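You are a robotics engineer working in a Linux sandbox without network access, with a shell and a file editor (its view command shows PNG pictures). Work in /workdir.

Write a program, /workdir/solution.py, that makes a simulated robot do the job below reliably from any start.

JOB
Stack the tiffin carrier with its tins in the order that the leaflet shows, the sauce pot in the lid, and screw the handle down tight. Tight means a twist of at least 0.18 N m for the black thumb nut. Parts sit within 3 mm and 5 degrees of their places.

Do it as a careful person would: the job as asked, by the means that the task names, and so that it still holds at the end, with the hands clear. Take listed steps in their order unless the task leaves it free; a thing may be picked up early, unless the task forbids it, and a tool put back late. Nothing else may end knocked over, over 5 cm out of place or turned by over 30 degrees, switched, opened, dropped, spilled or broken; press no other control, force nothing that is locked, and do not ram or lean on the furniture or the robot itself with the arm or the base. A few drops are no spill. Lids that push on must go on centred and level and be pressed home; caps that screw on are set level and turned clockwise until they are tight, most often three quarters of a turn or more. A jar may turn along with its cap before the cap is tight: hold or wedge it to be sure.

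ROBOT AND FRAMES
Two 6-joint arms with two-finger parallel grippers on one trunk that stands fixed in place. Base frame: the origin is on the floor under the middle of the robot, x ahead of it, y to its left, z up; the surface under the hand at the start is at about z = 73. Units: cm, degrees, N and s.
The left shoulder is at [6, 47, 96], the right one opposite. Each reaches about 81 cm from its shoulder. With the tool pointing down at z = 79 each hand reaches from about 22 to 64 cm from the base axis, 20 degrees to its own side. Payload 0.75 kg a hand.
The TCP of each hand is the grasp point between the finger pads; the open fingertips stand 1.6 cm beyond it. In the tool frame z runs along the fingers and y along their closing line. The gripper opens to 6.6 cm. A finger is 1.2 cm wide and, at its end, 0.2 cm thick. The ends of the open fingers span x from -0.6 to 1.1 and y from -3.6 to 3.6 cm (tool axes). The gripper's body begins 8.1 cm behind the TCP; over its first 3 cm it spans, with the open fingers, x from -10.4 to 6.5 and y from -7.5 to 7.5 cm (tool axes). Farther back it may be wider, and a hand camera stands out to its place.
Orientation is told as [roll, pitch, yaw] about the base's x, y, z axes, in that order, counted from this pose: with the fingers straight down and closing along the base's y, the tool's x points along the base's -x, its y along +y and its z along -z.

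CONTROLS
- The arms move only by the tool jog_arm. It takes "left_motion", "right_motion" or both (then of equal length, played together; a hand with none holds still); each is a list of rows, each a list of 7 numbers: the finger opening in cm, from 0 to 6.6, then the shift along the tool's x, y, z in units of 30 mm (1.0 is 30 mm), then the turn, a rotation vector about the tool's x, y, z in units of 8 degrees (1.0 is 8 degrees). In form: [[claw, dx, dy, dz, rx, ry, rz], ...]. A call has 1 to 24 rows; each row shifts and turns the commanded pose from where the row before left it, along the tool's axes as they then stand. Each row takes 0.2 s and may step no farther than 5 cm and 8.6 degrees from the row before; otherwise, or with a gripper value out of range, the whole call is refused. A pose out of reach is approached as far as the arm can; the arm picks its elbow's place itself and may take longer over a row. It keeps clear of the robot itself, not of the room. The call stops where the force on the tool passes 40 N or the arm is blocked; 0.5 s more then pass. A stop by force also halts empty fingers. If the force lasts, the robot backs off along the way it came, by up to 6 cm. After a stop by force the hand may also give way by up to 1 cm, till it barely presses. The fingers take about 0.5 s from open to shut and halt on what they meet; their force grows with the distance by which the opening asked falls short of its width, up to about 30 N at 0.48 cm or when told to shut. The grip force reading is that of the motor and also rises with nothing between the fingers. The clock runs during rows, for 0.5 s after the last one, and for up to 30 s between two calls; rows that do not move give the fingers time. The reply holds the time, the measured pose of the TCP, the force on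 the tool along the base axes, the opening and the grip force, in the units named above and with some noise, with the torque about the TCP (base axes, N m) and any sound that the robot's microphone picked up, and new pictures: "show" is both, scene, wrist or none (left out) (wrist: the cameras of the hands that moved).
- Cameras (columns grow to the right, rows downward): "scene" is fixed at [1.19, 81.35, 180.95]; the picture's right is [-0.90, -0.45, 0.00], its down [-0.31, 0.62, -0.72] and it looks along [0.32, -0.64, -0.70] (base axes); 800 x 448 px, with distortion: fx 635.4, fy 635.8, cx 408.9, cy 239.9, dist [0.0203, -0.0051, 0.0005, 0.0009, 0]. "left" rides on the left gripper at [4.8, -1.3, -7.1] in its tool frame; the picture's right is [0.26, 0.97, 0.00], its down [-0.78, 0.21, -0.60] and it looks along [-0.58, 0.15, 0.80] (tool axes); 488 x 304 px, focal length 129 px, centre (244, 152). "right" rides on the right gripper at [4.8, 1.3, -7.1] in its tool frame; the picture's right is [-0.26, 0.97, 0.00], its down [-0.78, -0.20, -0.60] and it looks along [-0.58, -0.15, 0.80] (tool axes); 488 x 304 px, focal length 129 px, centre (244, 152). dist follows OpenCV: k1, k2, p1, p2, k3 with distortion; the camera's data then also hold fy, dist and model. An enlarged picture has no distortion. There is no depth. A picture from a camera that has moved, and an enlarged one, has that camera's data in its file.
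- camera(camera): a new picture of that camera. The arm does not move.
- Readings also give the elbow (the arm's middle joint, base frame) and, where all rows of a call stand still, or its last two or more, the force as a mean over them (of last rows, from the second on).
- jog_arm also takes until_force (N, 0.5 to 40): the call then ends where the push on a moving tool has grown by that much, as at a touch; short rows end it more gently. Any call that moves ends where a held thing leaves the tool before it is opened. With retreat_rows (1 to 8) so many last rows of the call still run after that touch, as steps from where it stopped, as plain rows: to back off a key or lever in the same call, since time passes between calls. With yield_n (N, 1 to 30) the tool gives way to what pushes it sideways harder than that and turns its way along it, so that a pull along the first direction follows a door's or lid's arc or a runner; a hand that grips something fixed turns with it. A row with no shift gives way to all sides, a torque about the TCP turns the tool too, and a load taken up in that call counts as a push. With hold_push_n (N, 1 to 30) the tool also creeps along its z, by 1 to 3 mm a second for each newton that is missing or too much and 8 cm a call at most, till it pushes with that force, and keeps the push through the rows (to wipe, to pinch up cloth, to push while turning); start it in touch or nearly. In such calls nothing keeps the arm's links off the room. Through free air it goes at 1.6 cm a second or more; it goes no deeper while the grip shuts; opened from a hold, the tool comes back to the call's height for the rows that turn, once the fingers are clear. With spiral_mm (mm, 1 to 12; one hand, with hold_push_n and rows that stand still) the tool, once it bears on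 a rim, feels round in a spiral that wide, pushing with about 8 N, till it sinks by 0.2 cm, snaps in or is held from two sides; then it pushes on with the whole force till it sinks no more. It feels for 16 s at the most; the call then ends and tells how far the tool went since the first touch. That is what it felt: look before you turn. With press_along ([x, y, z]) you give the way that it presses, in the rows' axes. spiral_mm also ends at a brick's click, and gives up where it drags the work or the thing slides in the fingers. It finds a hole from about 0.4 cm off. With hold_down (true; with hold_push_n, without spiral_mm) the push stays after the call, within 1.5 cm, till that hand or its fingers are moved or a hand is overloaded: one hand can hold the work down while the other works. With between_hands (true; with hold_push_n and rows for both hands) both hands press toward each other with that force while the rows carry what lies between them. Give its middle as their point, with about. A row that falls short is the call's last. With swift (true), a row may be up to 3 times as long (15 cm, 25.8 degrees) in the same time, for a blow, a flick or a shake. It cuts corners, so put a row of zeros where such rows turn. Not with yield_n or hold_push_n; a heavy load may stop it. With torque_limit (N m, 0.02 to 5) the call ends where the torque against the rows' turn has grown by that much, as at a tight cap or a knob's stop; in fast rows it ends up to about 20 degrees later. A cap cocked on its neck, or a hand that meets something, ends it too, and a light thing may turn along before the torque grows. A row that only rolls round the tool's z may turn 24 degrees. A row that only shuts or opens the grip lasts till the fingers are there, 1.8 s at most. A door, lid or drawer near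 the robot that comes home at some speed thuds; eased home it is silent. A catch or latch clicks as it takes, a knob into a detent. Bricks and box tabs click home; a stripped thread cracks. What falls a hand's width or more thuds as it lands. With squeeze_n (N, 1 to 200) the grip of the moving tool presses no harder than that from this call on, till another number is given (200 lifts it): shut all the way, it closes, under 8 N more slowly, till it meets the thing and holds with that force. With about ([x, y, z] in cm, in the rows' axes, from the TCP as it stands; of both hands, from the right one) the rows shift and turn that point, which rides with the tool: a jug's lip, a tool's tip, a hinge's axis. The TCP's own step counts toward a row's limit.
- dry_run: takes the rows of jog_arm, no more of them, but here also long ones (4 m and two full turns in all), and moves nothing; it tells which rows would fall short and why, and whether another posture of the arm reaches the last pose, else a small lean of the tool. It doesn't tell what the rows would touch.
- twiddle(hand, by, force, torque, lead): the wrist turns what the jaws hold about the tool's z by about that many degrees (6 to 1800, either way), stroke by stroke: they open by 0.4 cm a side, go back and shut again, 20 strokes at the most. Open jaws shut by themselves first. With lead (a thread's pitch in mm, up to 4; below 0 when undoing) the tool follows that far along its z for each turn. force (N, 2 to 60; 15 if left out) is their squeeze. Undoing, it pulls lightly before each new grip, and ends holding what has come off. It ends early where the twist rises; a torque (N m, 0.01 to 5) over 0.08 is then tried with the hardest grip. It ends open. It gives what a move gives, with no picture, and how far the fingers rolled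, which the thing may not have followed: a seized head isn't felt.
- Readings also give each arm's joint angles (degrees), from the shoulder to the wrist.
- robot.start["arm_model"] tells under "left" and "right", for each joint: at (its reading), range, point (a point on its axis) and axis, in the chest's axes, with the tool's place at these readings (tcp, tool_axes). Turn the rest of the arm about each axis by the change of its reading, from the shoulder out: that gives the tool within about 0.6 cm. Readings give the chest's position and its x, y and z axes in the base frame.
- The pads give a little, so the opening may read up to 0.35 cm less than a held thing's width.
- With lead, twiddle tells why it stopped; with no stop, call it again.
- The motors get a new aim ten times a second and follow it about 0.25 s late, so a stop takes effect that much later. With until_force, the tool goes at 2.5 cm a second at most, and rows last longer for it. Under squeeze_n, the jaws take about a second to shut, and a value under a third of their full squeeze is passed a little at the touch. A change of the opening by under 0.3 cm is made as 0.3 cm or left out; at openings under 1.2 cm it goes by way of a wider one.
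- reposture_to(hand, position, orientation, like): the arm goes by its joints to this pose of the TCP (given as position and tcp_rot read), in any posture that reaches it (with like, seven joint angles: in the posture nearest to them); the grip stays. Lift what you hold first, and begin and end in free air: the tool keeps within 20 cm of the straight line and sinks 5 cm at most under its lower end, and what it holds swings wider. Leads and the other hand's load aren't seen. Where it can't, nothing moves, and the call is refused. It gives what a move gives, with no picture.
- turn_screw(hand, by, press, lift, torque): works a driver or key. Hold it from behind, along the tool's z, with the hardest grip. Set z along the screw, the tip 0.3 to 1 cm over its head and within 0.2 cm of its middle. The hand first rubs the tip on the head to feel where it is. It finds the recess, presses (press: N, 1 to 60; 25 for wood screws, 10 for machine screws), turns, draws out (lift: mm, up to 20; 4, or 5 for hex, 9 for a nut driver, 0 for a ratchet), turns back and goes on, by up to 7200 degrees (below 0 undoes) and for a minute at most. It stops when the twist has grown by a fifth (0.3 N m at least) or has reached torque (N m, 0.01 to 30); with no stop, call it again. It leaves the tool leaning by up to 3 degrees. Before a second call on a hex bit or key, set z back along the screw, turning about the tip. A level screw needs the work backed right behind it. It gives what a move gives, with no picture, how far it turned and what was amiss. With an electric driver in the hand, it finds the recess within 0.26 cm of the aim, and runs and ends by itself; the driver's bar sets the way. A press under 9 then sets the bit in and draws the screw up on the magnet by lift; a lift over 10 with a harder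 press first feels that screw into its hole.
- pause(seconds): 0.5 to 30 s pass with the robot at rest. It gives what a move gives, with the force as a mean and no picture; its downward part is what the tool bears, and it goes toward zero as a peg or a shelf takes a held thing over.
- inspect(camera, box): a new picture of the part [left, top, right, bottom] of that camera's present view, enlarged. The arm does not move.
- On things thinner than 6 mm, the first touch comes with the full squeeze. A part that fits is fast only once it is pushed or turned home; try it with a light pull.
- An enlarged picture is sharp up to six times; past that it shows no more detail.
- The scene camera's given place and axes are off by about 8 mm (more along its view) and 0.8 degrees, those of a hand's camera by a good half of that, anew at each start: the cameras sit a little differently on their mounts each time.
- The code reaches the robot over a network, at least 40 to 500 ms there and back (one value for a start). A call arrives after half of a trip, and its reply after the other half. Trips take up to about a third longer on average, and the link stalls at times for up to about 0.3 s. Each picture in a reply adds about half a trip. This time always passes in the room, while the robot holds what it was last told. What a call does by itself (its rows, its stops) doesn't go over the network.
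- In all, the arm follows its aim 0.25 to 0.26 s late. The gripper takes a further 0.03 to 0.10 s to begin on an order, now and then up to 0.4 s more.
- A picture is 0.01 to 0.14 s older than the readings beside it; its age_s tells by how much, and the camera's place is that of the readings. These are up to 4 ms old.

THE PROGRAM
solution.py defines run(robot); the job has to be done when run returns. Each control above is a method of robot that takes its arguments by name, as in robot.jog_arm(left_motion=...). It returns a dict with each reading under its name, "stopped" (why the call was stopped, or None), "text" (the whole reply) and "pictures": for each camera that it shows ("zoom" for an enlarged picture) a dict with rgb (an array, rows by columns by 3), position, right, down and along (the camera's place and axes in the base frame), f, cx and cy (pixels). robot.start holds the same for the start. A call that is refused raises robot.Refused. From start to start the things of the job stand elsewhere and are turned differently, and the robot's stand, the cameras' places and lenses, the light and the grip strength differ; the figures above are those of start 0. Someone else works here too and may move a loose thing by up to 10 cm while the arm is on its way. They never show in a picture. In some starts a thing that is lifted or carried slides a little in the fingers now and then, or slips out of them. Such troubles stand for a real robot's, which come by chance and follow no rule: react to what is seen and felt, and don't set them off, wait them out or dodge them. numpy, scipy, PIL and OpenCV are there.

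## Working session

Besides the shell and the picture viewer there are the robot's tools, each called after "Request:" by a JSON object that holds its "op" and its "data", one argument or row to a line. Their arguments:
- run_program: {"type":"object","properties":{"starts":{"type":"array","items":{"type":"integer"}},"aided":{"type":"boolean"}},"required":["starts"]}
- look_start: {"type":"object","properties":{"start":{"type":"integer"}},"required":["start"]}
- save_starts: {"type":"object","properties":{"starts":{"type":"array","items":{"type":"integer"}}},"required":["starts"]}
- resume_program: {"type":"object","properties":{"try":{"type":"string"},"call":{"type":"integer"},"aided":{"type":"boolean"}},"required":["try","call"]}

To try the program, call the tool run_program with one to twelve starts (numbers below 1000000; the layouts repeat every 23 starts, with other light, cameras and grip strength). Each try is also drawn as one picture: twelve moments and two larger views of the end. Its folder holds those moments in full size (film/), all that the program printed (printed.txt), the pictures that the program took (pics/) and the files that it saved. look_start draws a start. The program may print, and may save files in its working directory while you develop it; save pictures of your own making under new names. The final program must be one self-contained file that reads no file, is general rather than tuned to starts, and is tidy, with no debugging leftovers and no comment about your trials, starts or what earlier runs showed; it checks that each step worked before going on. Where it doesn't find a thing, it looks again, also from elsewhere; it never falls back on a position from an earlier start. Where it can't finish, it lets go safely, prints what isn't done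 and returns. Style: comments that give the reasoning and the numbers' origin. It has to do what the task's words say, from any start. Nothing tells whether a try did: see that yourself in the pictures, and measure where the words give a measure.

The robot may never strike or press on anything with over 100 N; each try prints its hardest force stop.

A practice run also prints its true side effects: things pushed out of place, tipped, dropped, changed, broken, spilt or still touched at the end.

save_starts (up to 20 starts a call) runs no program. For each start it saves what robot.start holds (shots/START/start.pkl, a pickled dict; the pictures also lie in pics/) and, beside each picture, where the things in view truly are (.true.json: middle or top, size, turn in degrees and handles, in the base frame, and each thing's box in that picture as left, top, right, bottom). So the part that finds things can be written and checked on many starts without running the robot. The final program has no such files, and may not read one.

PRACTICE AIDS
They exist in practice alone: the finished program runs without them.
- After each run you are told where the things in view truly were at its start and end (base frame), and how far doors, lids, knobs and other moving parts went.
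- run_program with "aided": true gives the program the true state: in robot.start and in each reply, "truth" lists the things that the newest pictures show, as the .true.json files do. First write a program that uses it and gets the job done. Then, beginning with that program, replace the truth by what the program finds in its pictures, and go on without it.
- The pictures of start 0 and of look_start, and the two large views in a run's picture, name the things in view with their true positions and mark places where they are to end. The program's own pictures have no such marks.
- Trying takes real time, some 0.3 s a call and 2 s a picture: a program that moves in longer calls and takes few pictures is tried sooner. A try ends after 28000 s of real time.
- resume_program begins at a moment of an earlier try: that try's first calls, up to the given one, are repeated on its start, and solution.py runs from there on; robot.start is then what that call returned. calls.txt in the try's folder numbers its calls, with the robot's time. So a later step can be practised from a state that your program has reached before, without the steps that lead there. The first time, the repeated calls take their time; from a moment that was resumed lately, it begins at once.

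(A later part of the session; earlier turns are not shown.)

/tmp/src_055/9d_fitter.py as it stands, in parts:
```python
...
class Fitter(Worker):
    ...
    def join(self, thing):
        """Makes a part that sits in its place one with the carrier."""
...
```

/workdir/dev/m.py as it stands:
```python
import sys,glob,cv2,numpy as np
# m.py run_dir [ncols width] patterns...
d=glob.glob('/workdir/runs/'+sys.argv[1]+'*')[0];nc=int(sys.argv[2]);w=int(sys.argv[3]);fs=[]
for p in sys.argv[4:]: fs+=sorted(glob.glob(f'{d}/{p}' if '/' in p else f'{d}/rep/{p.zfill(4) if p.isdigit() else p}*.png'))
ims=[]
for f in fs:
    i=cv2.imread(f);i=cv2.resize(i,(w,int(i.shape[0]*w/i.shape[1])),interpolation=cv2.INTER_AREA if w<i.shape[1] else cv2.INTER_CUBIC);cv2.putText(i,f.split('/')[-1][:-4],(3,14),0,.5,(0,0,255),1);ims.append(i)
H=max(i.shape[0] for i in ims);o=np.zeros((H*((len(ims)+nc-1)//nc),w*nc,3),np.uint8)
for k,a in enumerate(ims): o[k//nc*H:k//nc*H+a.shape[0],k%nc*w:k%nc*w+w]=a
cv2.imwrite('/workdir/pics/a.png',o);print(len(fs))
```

```bash
cd /workdir && ls runs/055_start133/pics/*.png | xargs -n1 basename | tr '\n' ' ' | tail -c 1800; echo; ls runs/055_start143/pics/*.png | xargs -n1 basename | sort -n | tr '\n' ' ' | tail -c 2600; cat runs/055_start133/pics/763_right.json
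```

```text
oom.png 438_left.png 439_right.png 440_zoom.png 441_zoom.png 442_zoom.png 443_zoom.png 449_left.png 450_right.png 451_zoom.png 452_zoom.png 453_zoom.png 454_zoom.png 457_left.png 460_left.png 469_left.png 472_left.png 480_left.png 486_right.png 488_right.png 496_right.png 500_left.png 502_left.png 503_right.png 504_zoom.png 507_left.png 508_right.png 509_zoom.png 510_zoom.png 520_left.png 521_right.png 522_zoom.png 523_zoom.png 527_left.png 528_right.png 529_zoom.png 530_zoom.png 532_right.png 534_right.png 542_right.png 545_left.png 546_left.png 547_right.png 548_zoom.png 550_left.png 551_right.png 552_zoom.png 553_zoom.png 555_left.png 556_right.png 557_zoom.png 558_zoom.png 559_zoom.png 564_left.png 565_right.png 566_zoom.png 567_zoom.png 568_zoom.png 573_left.png 574_right.png 575_zoom.png 576_zoom.png 577_zoom.png 578_zoom.png 582_right.png 583_zoom.png 585_right.png 586_zoom.png 593_right.png 596_left.png 597_left.png 598_right.png 599_zoom.png 600_left.png 601_right.png 602_zoom.png 603_zoom.png 604_zoom.png 605_zoom.png 606_left.png 607_right.png 608_zoom.png 610_left.png 611_right.png 612_zoom.png 614_left.png 615_right.png 616_zoom.png 617_zoom.png 625_left.png 626_right.png 627_zoom.png 628_zoom.png 632_left.png 633_right.png 634_zoom.png 641_left.png 642_right.png 643_zoom.png 646_right.png 649_right.png 651_right.png 653_right.png 656_right.png 658_right.png 662_left.png 665_right.png 669_left.png 670_right.png 671_zoom.png 672_zoom.png 686_left.png 687_right.png 688_zoom.png 689_zoom.png 701_left.png 702_right.png 703_zoom.png 706_right.png 709_right.png 717_left.png 720_right.png 723_left.png 726_left.png 728_left.png 731_right.png 734_left.png 736_right.png 744_right.png 746_right.png 748_right.png 750_right.png 752_right.png 754_right.png 763_right.png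 
2_zoom.png 1073_left.png 1074_right.png 1075_zoom.png 1076_zoom.png 1089_left.png 1090_right.png 1091_zoom.png 1092_zoom.png 1108_left.png 1109_right.png 1110_zoom.png 1111_zoom.png 1115_right.png 1122_right.png 1123_zoom.png 1126_left.png 1127_right.png 1128_zoom.png 1129_zoom.png 1130_zoom.png 1131_zoom.png 1138_left.png 1139_right.png 1140_zoom.png 1141_left.png 1142_right.png 1143_zoom.png 1144_zoom.png 1145_zoom.png 1146_zoom.png 1149_right.png 1150_zoom.png 1153_right.png 1154_zoom.png 1161_right.png 1165_left.png 1166_left.png 1167_right.png 1168_zoom.png 1169_left.png 1171_right.png 1172_zoom.png 1173_zoom.png 1174_zoom.png 1175_zoom.png 1176_left.png 1177_right.png 1178_zoom.png 1180_left.png 1181_right.png 1182_zoom.png 1184_left.png 1185_right.png 1186_zoom.png 1187_zoom.png 1194_left.png 1195_right.png 1196_zoom.png 1197_zoom.png 1200_left.png 1201_right.png 1202_zoom.png 1203_left.png 1204_right.png 1205_zoom.png 1206_zoom.png 1207_zoom.png 1208_zoom.png 1209_left.png 1210_right.png 1211_zoom.png 1213_left.png 1214_right.png 1215_zoom.png 1216_zoom.png 1228_left.png 1229_right.png 1230_zoom.png 1231_zoom.png 1243_left.png 1244_right.png 1245_zoom.png 1246_zoom.png 1257_left.png 1258_right.png 1259_zoom.png 1260_zoom.png 1274_left.png 1275_right.png 1276_zoom.png 1277_zoom.png 1291_left.png 1292_right.png 1293_zoom.png 1294_zoom.png 1307_left.png 1308_right.png 1309_zoom.png 1310_zoom.png 1322_left.png 1323_right.png 1324_zoom.png 1325_zoom.png 1338_right.png 1339_zoom.png 1341_right.png 1342_zoom.png 1350_right.png 1353_left.png 1354_left.png 1355_right.png 1356_zoom.png 1357_left.png 1358_right.png 1359_zoom.png 1360_zoom.png 1361_zoom.png 1362_left.png 1363_right.png 1364_zoom.png 1367_right.png 1374_right.png 1375_zoom.png 1378_left.png 1379_right.png 1380_zoom.png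 1381_zoom.png 1382_zoom.png 1383_zoom.png 1386_right.png 1387_zoom.png 1390_right.png 1391_zoom.png 1400_right.png 1402_left.png 1403_left.png 1404_right.png 1405_zoom.png 1406_left.png 1407_right.png 1408_zoom.png 1409_zoom.png 1410_zoom.png 1411_left.png 1412_right.png 1413_zoom.png 1415_right.png 1422_right.png 1423_zoom.png 1425_left.png 1426_right.png 1427_zoom.png 1428_zoom.png 1429_zoom.png 1430_zoom.png 1433_right.png 1434_zoom.png 1436_right.png 1438_zoom.png 1444_right.png 1446_left.png 1447_left.png 1448_right.png 1449_zoom.png 1450_left.png 1451_right.png 1452_zoom.png 1453_zoom.png 1454_zoom.png 1455_left.png 1456_right.png 1457_zoom.png 1459_right.png 1466_right.png 1467_zoom.png 1470_left.png 1471_right.png 1472_zoom.png 1473_zoom.png 1474_zoom.png 1475_zoom.png {"position": [22.47, -14.86, 90.37], "right": [-0.9621, 0.2729, 0.0076], "down": [0.2377, 0.8237, 0.5148], "along": [0.1342, 0.4971, -0.8573], "f": 129.2, "cx": 244.0, "cy": 152.0, "age_s": 0.043}
```

```bash
cd /workdir && cat > dev/p.py <<'E'
import sys,glob,os
# p.py RUN ncols width from to [kinds]: montage of a run's own pictures
run,nc,w,a,b=sys.argv[1:6]; kinds=sys.argv[6].split(',') if len(sys.argv)>6 else ['left','right','zoom']
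d=glob.glob('/workdir/runs/'+run+'*')[0]
fs=sorted((int(os.path.basename(f).split('_')[0]),os.path.basename(f)) for f in glob.glob(d+'/pics/*.png'))
os.system(f'python /workdir/dev/m.py {run} {nc} {w} '+' '.join('pics/'+f for n,f in fs if int(a)<=n<=int(b) and f.split('_')[1][:-4] in kinds))
E
python dev/p.py 055_start133 4 400 573 617
```

```text
31
```

View /workdir/pics/a.png

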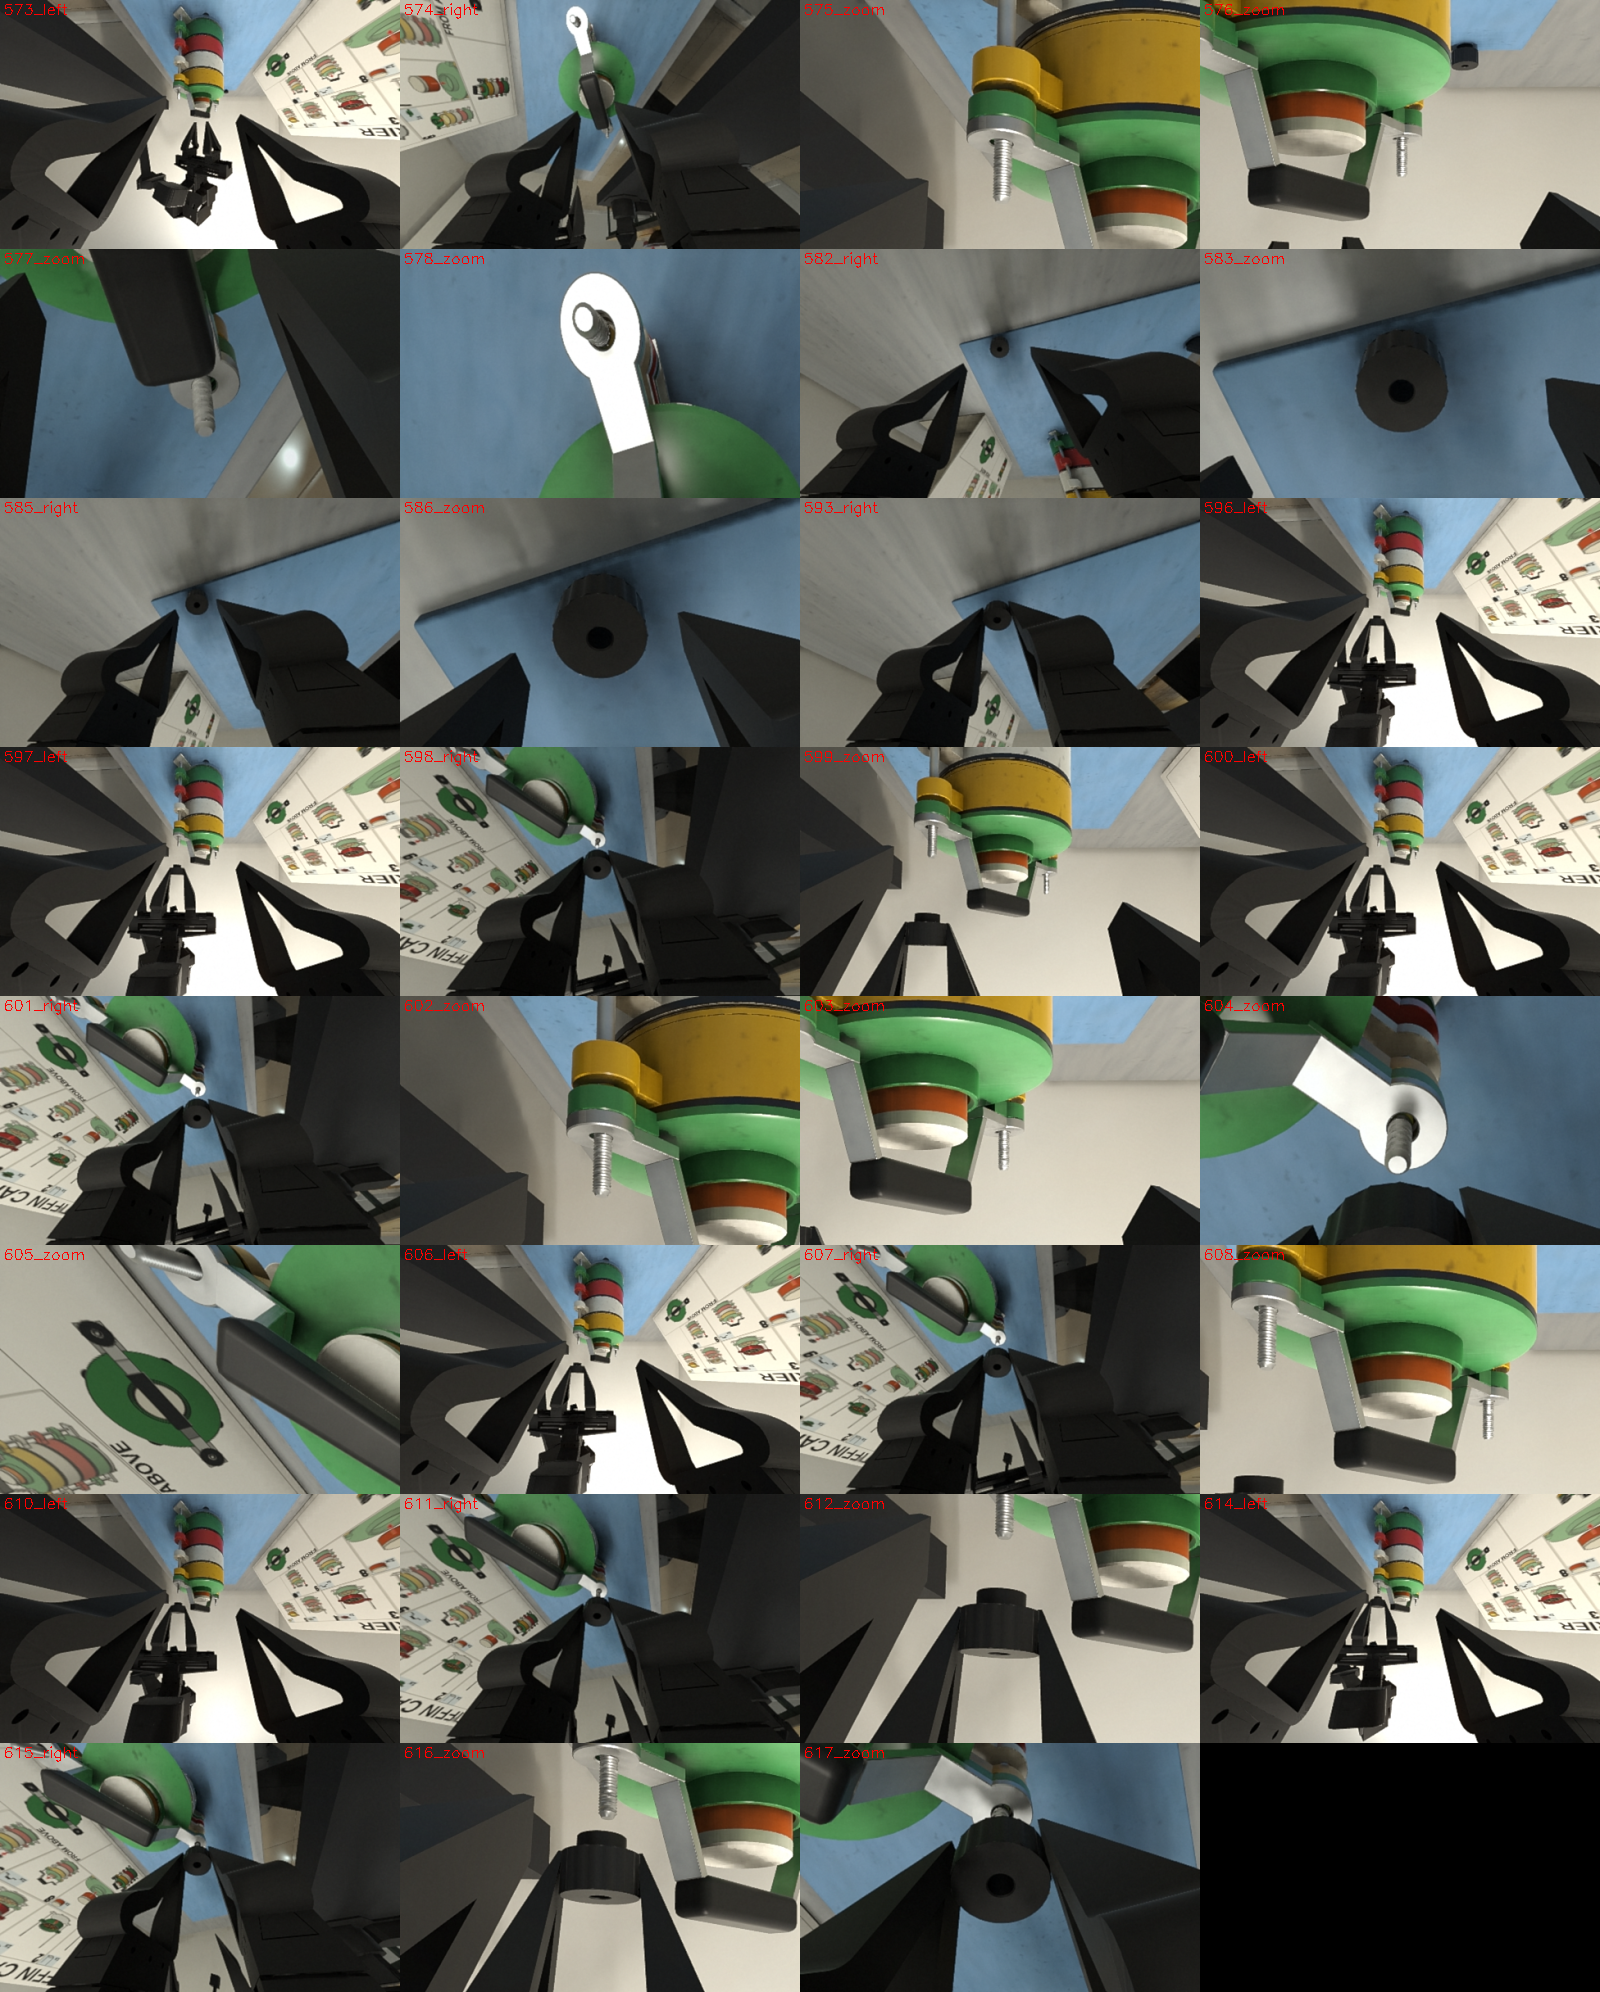

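```bash
cd /workdir && python dev/p.py 055_start133 4 400 618 690
```

```text
26
```

View /workdir/pics/a.png

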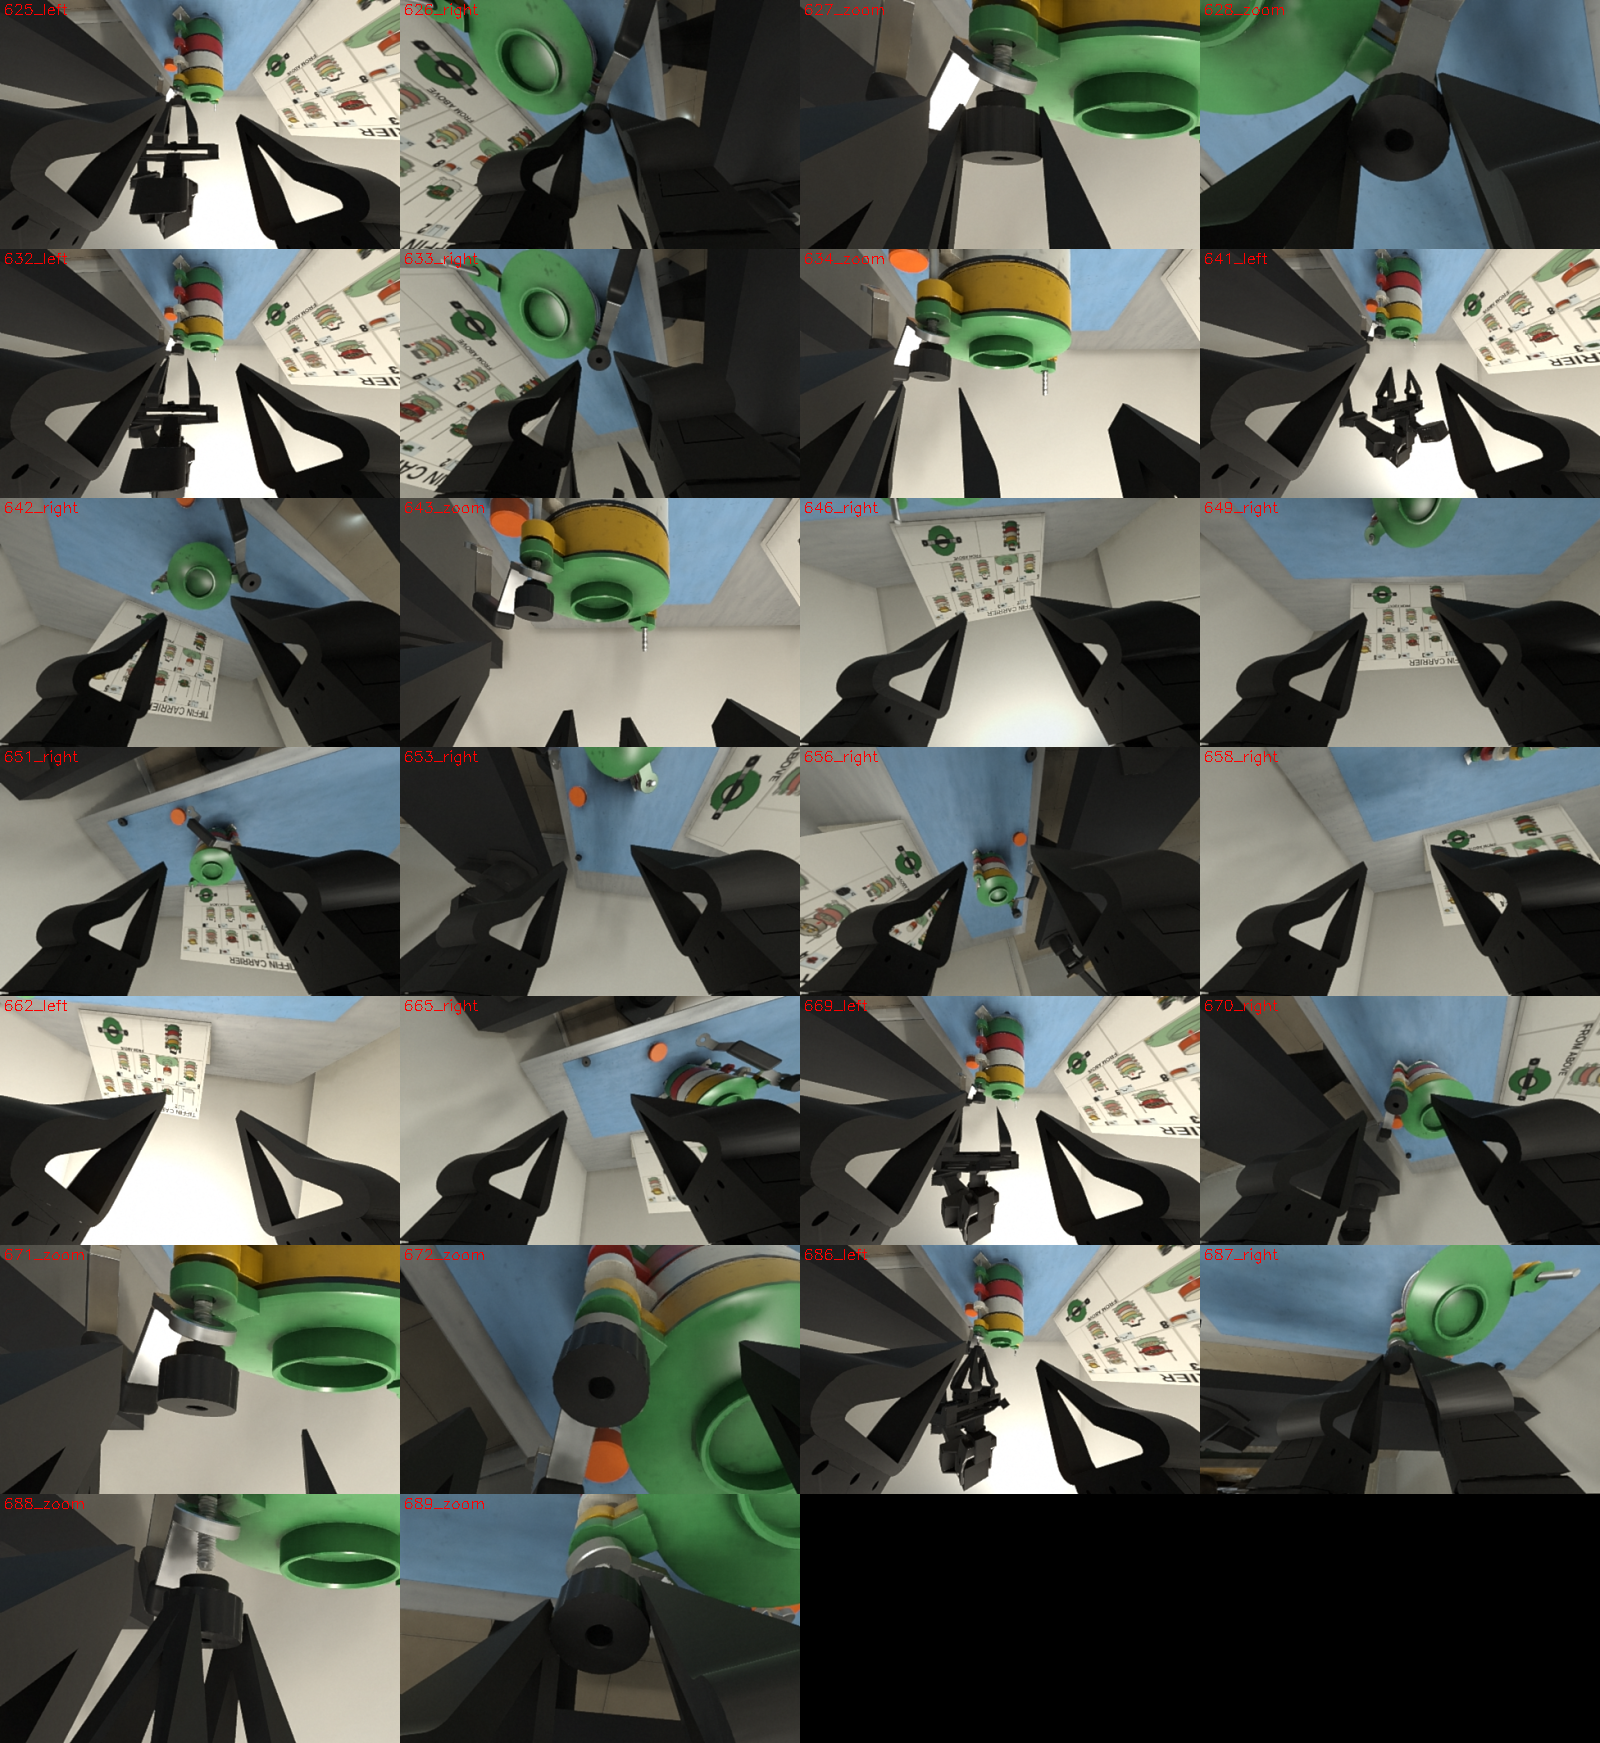

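```bash
cd /workdir && ls runs/055_start143/pics/*.png | xargs -n1 basename | sort -n | tr '\n' ' ' | head -c 2000; echo; python dev/p.py 055_start143 6 300 700 1140 zoom
```

```text
000_left.png 000_right.png 000_scene.png 010_left.png 012_left.png 015_left.png 017_left.png 020_left.png 022_left.png 025_left.png 029_right.png 031_right.png 034_right.png 036_right.png 039_right.png 041_right.png 044_right.png 048_right.png 049_zoom.png 052_right.png 055_right.png 064_right.png 066_right.png 076_right.png 079_right.png 082_right.png 090_right.png 094_left.png 096_left.png 097_right.png 099_zoom.png 100_zoom.png 102_left.png 103_right.png 104_zoom.png 105_zoom.png 106_zoom.png 123_left.png 124_right.png 125_zoom.png 126_zoom.png 127_zoom.png 137_left.png 138_right.png 139_zoom.png 140_zoom.png 144_left.png 145_right.png 146_zoom.png 147_zoom.png 149_zoom.png 151_left.png 154_left.png 162_left.png 166_left.png 174_left.png 180_right.png 183_right.png 189_right.png 194_left.png 197_left.png 198_right.png 199_zoom.png 200_zoom.png 202_left.png 204_right.png 205_zoom.png 206_zoom.png 207_zoom.png 216_left.png 217_right.png 218_zoom.png 219_zoom.png 220_zoom.png 227_left.png 228_right.png 229_zoom.png 230_zoom.png 234_left.png 235_right.png 237_zoom.png 238_zoom.png 239_zoom.png 242_right.png 245_right.png 251_right.png 256_left.png 258_left.png 259_right.png 260_zoom.png 261_zoom.png 263_left.png 264_right.png 265_zoom.png 266_zoom.png 267_zoom.png 273_left.png 274_right.png 275_zoom.png 276_zoom.png 277_zoom.png 282_left.png 283_right.png 284_zoom.png 285_zoom.png 289_left.png 290_right.png 291_zoom.png 292_zoom.png 293_zoom.png 296_left.png 299_left.png 304_left.png 309_left.png 317_left.png 322_right.png 324_right.png 333_right.png 338_left.png 340_left.png 341_right.png 342_zoom.png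 343_zoom.png 346_left.png 347_right.png 348_zoom.png 349_zoom.png 350_zoom.png 358_left.png 359_right.png 360_zoom.png 361_zoom.png 362_zoom.png 366_left.png 367_right.png 368_zoom.png 369_zoom.png 373_left.png 374_right.png 375_zoom.png 376_zoom.png 377_zoom.png 381_left.png 383_left.png 388_left.png 391_left.png 400_left.png 405_right.png 407_right.png 412_right.png 
77
```

```bash
cd /workdir && python dev/p.py 055_start143 8 240 560 1140 zoom; ls runs/055_start143/pics/*.png | xargs -n1 basename | sort -n | tr '\n' ' ' | tail -c +2000 | head -c 3400
```

```text
119
 416_left.png 419_left.png 420_right.png 421_zoom.png 422_zoom.png 424_left.png 425_right.png 426_zoom.png 427_zoom.png 428_zoom.png 429_zoom.png 432_left.png 433_right.png 434_zoom.png 435_zoom.png 436_zoom.png 437_zoom.png 442_left.png 443_right.png 444_zoom.png 446_zoom.png 447_zoom.png 448_zoom.png 451_left.png 453_left.png 458_left.png 463_left.png 469_left.png 474_right.png 476_right.png 482_right.png 486_left.png 489_left.png 490_right.png 491_zoom.png 493_left.png 494_right.png 495_zoom.png 496_zoom.png 503_left.png 504_right.png 505_zoom.png 506_zoom.png 511_left.png 512_right.png 513_zoom.png 514_zoom.png 517_right.png 520_right.png 529_right.png 532_left.png 533_left.png 534_right.png 535_zoom.png 538_left.png 539_right.png 540_zoom.png 541_zoom.png 544_left.png 545_right.png 546_zoom.png 547_zoom.png 548_zoom.png 560_left.png 561_right.png 562_zoom.png 563_zoom.png 564_zoom.png 569_left.png 570_right.png 571_zoom.png 572_zoom.png 573_zoom.png 574_zoom.png 578_right.png 579_zoom.png 581_right.png 582_zoom.png 587_right.png 590_left.png 591_left.png 592_right.png 593_zoom.png 594_left.png 595_right.png 596_zoom.png 597_zoom.png 598_zoom.png 599_left.png 600_right.png 601_zoom.png 603_left.png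 604_right.png 605_zoom.png 607_left.png 608_right.png 609_zoom.png 610_zoom.png 624_left.png 625_right.png 626_zoom.png 627_zoom.png 631_left.png 632_right.png 633_zoom.png 634_left.png 635_right.png 636_zoom.png 637_zoom.png 638_zoom.png 639_zoom.png 640_left.png 641_right.png 642_zoom.png 643_left.png 644_right.png 645_zoom.png 646_zoom.png 647_zoom.png 648_zoom.png 660_left.png 661_right.png 662_zoom.png 663_zoom.png 664_zoom.png 665_zoom.png 667_left.png 668_right.png 669_zoom.png 670_left.png 671_right.png 672_zoom.png 673_zoom.png 674_zoom.png 675_left.png 676_right.png 677_zoom.png 679_left.png 680_right.png 681_zoom.png 682_zoom.png 695_left.png 696_right.png 697_zoom.png 698_zoom.png 713_left.png 714_right.png 715_zoom.png 716_zoom.png 730_left.png 731_right.png 732_zoom.png 734_zoom.png 748_left.png 749_right.png 750_zoom.png 751_zoom.png 763_left.png 764_right.png 765_zoom.png 766_zoom.png 778_left.png 779_right.png 780_zoom.png 781_zoom.png 793_left.png 794_right.png 795_zoom.png 796_zoom.png 801_right.png 802_zoom.png 804_right.png 805_zoom.png 811_right.png 814_left.png 815_left.png 816_right.png 817_zoom.png 818_left.png 819_right.png 820_zoom.png 821_zoom.png 822_zoom.png 823_left.png 824_right.png 825_zoom.png 827_left.png 828_right.png 829_zoom.png 831_left.png 832_right.png 833_zoom.png 834_zoom.png 843_left.png 844_right.png 845_zoom.png 846_zoom.png 849_left.png 850_right.png 851_zoom.png 852_left.png 854_right.png 855_zoom.png 856_zoom.png 857_zoom.png 858_left.png 859_right.png 860_zoom.png 862_left.png 863_right.png 864_zoom.png 865_zoom.png 880_left.png 881_right.png 882_zoom.png 883_left.png 884_right.png 885_zoom.png 886_zoom.png 887_zoom.png 888_left.png 889_right.png 890_zoom.png 892_left.png 893_right.png 894_zoom.png 895_zoom.png 912_left.png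 913_right.png 914_zoom.png 915_zoom.png 928_left.png 929_right.png 930_zoom.png 931_left.png 932_right.png 933_zoom.png 934_zoom.png 935_zoom.png 936_left.png 937_right.png 938_zoom.png 939_left.png 940_right.png 941_zoom.png 942_zoom.png 943_zoom.png 945_left.png 946_right.png 947_zoom.png 948_zoom.png 962_left.png 963_right.png 964_zoom.png 965_zoom.png 968_right.png 97
```

View /workdir/pics/a.png

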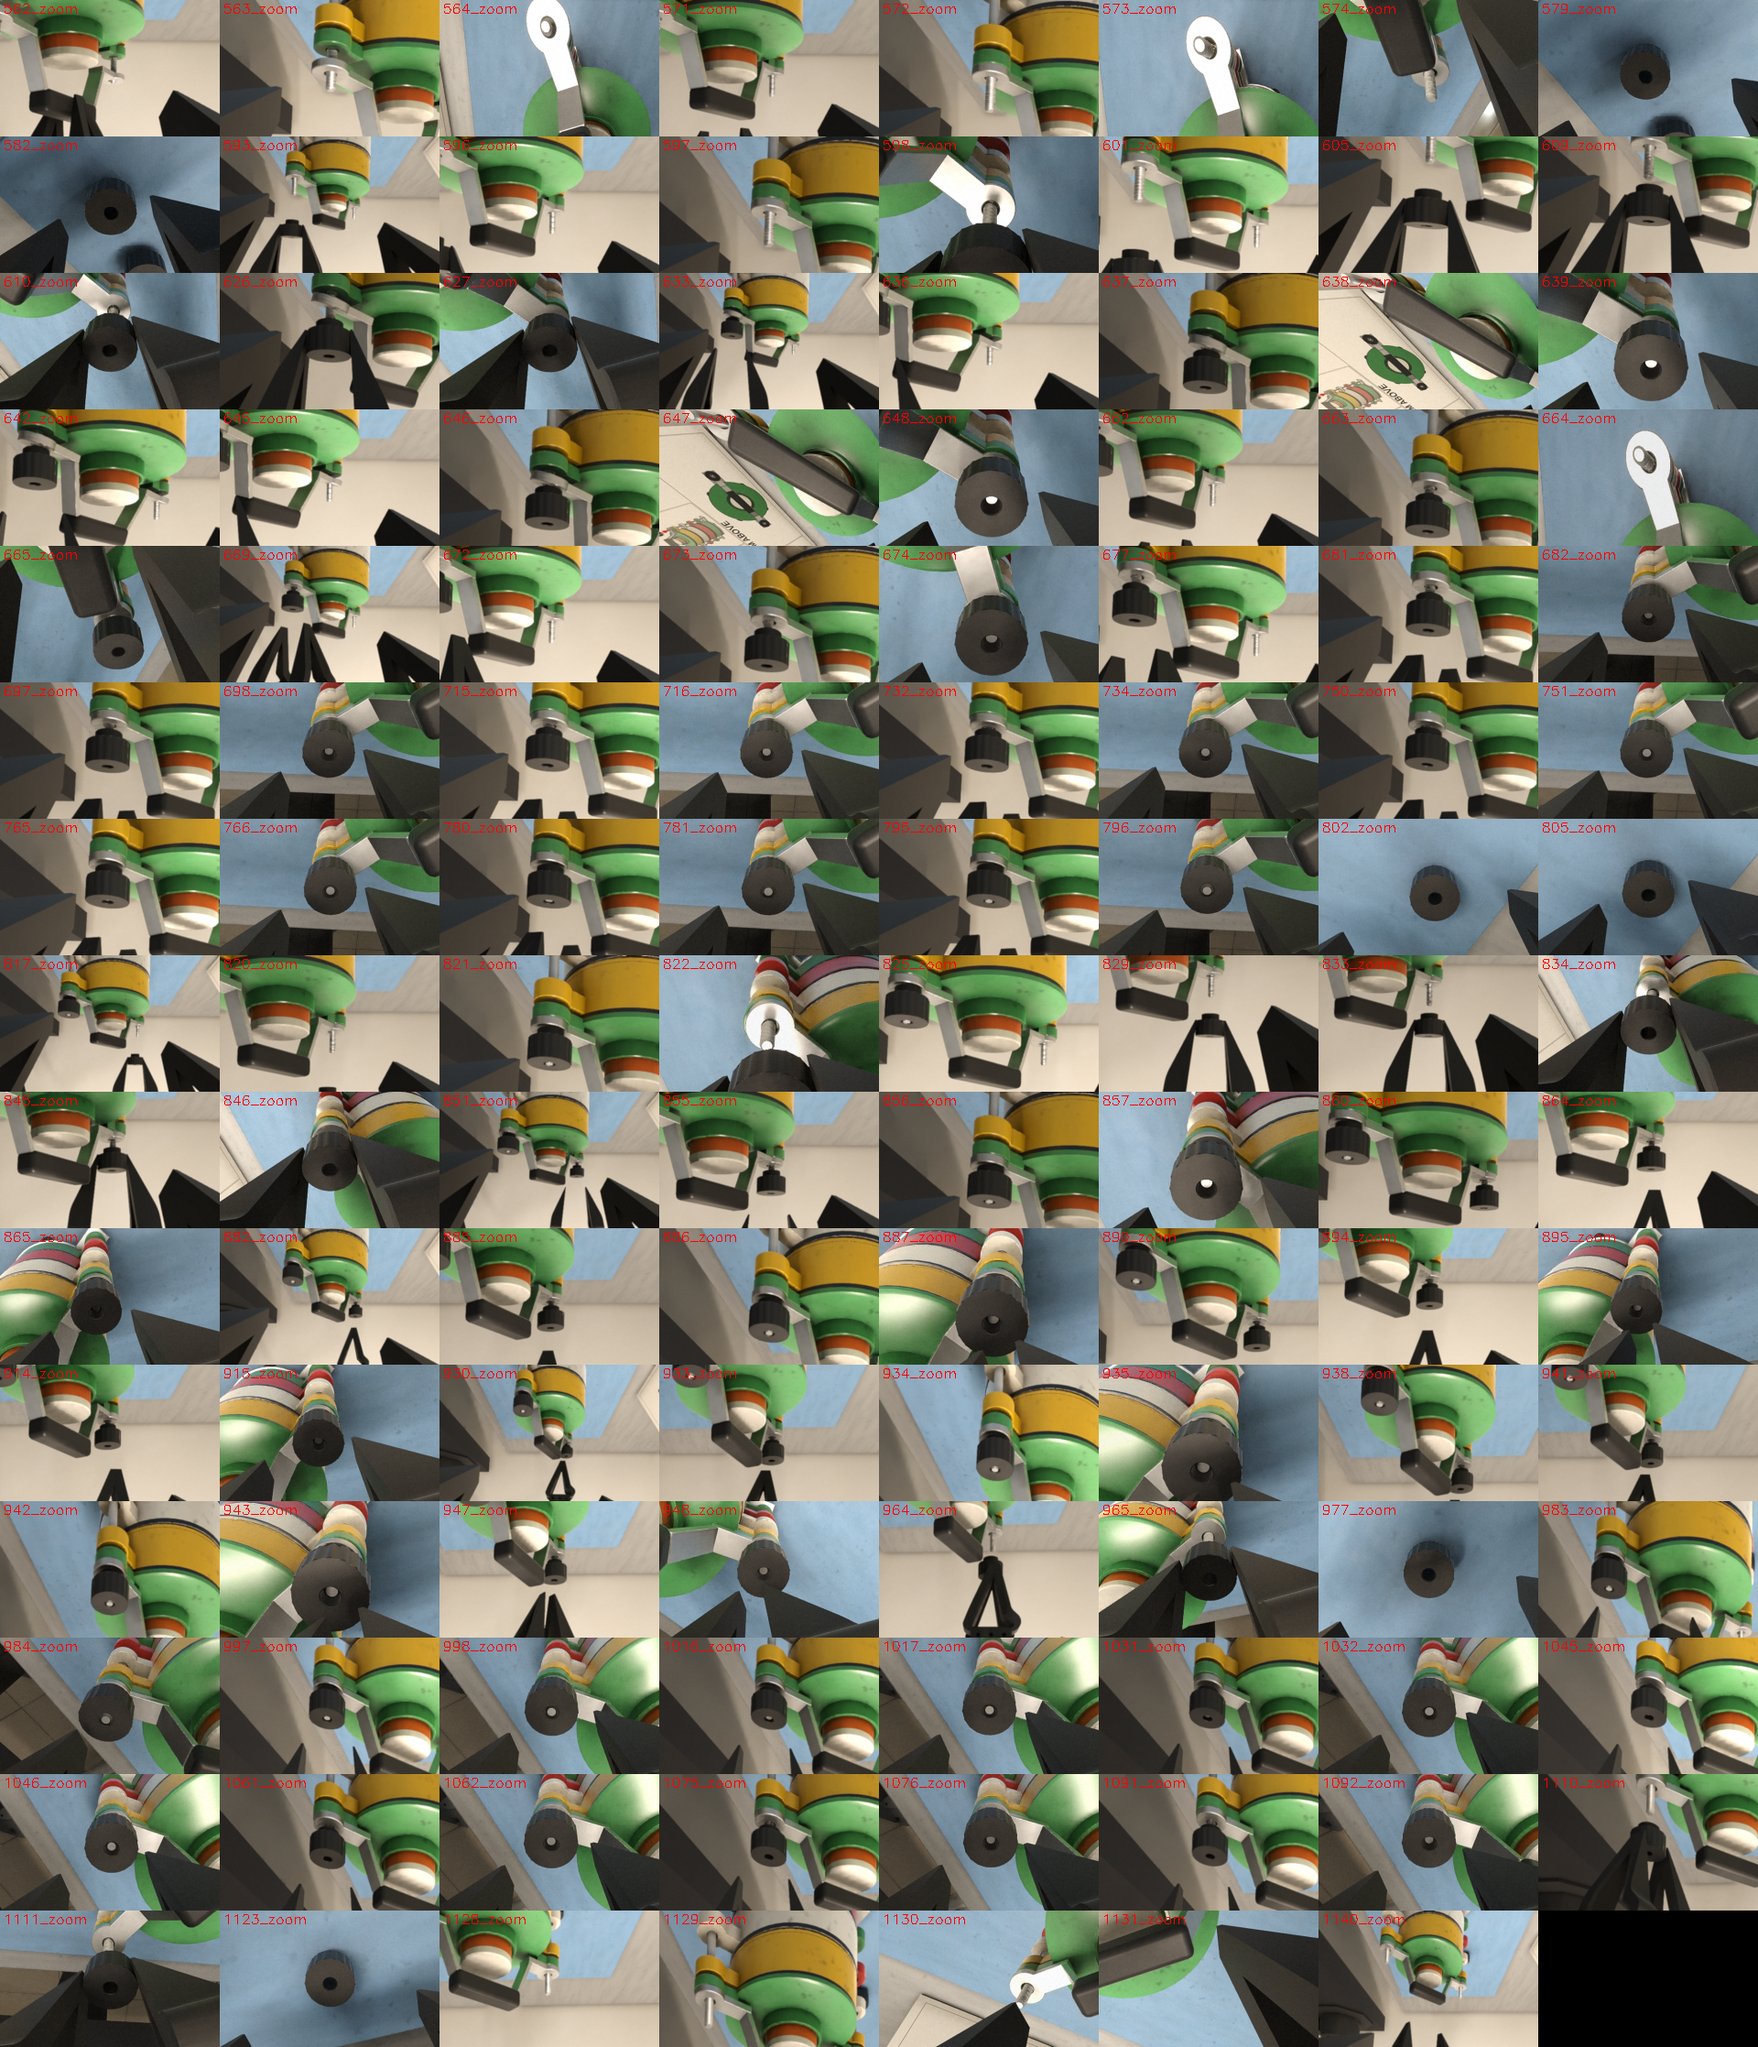

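```bash
cd /workdir && python dev/p.py 055_start143 4 488 858 948 left,right; awk '$1>=790 && $1<=900 {printf "%s:%s:%s  ", $1,$2,$4} END{print ""}' runs/055_start143/calls.txt
```

```text
24
790:1049.2:inspect  791:1050.0:inspect  792:1052.3:jog_arm  793:1053.5:jog_arm  794:1053.7:camera  795:1053.9:camera  796:1054.6:inspect  797:1056.6:camera  798:1056.8:camera  799:1057.4:inspect  800:1057.6:inspect  801:1058.6:inspect  802:1060.1:camera  803:1060.3:camera  804:1061.0:inspect  805:1062.5:jog_arm  806:1062.7:camera  807:1062.9:camera  808:1063.6:inspect  809:1064.1:inspect  810:1066.4:jog_arm  811:1067.2:jog_arm  812:1068.1:jog_arm  813:1069.3:jog_arm  814:1070.2:jog_arm  815:1071.0:jog_arm  816:1071.9:jog_arm  817:1072.7:jog_arm  818:1074.1:jog_arm  819:1075.4:jog_arm  820:1076.8:jog_arm  821:1078.1:jog_arm  822:1079.5:jog_arm  823:1080.8:jog_arm  824:1080.9:camera  825:1081.2:camera  826:1081.8:inspect  827:1083.8:camera  828:1084.0:camera  829:1084.7:inspect  830:1084.9:inspect  831:1085.9:inspect  832:1087.4:camera  833:1087.6:camera  834:1088.3:inspect  835:1089.3:jog_arm  836:1089.4:camera  837:1089.7:camera  838:1090.3:inspect  839:1090.9:inspect  840:1093.2:jog_arm  841:1094.0:jog_arm  842:1095.0:jog_arm  843:1096.2:jog_arm  844:1097.1:jog_arm  845:1097.9:jog_arm  846:1098.9:jog_arm  847:1099.7:jog_arm  848:1100.5:jog_arm  849:1101.4:jog_arm  850:1102.8:jog_arm  851:1108.2:jog_arm  852:1110.1:jog_arm  853:1111.4:jog_arm  854:1114.9:jog_arm  855:1115.0:camera  856:1115.3:camera  857:1116.0:inspect  858:1116.5:inspect  859:1118.8:jog_arm  860:1120.1:jog_arm  861:1120.9:jog_arm  862:1121.8:jog_arm  863:1122.6:jog_arm  864:1123.4:jog_arm  865:1124.9:jog_arm  866:1126.1:jog_arm  867:1127.6:jog_arm  868:1128.8:jog_arm  869:1131.2:jog_arm  870:1132.4:jog_arm  871:1132.5:camera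  872:1132.8:camera  873:1134.0:inspect  874:1136.0:camera  875:1136.3:camera  876:1137.6:inspect  877:1137.8:inspect  878:1138.8:inspect  879:1140.2:camera  880:1140.4:camera  881:1141.0:inspect  882:1141.3:camera  883:1141.6:camera  884:1142.2:inspect  885:1142.4:inspect  886:1143.5:inspect  887:1148.3:jog_arm  888:1148.4:camera  889:1148.7:camera  890:1149.4:inspect  891:1149.8:inspect  892:1151.8:jog_arm  893:1152.7:jog_arm  894:1153.9:jog_arm  895:1154.8:jog_arm  896:1155.6:jog_arm  897:1156.7:jog_arm  898:1158.2:jog_arm  899:1163.6:jog_arm  900:1164.6:jog_arm  
```

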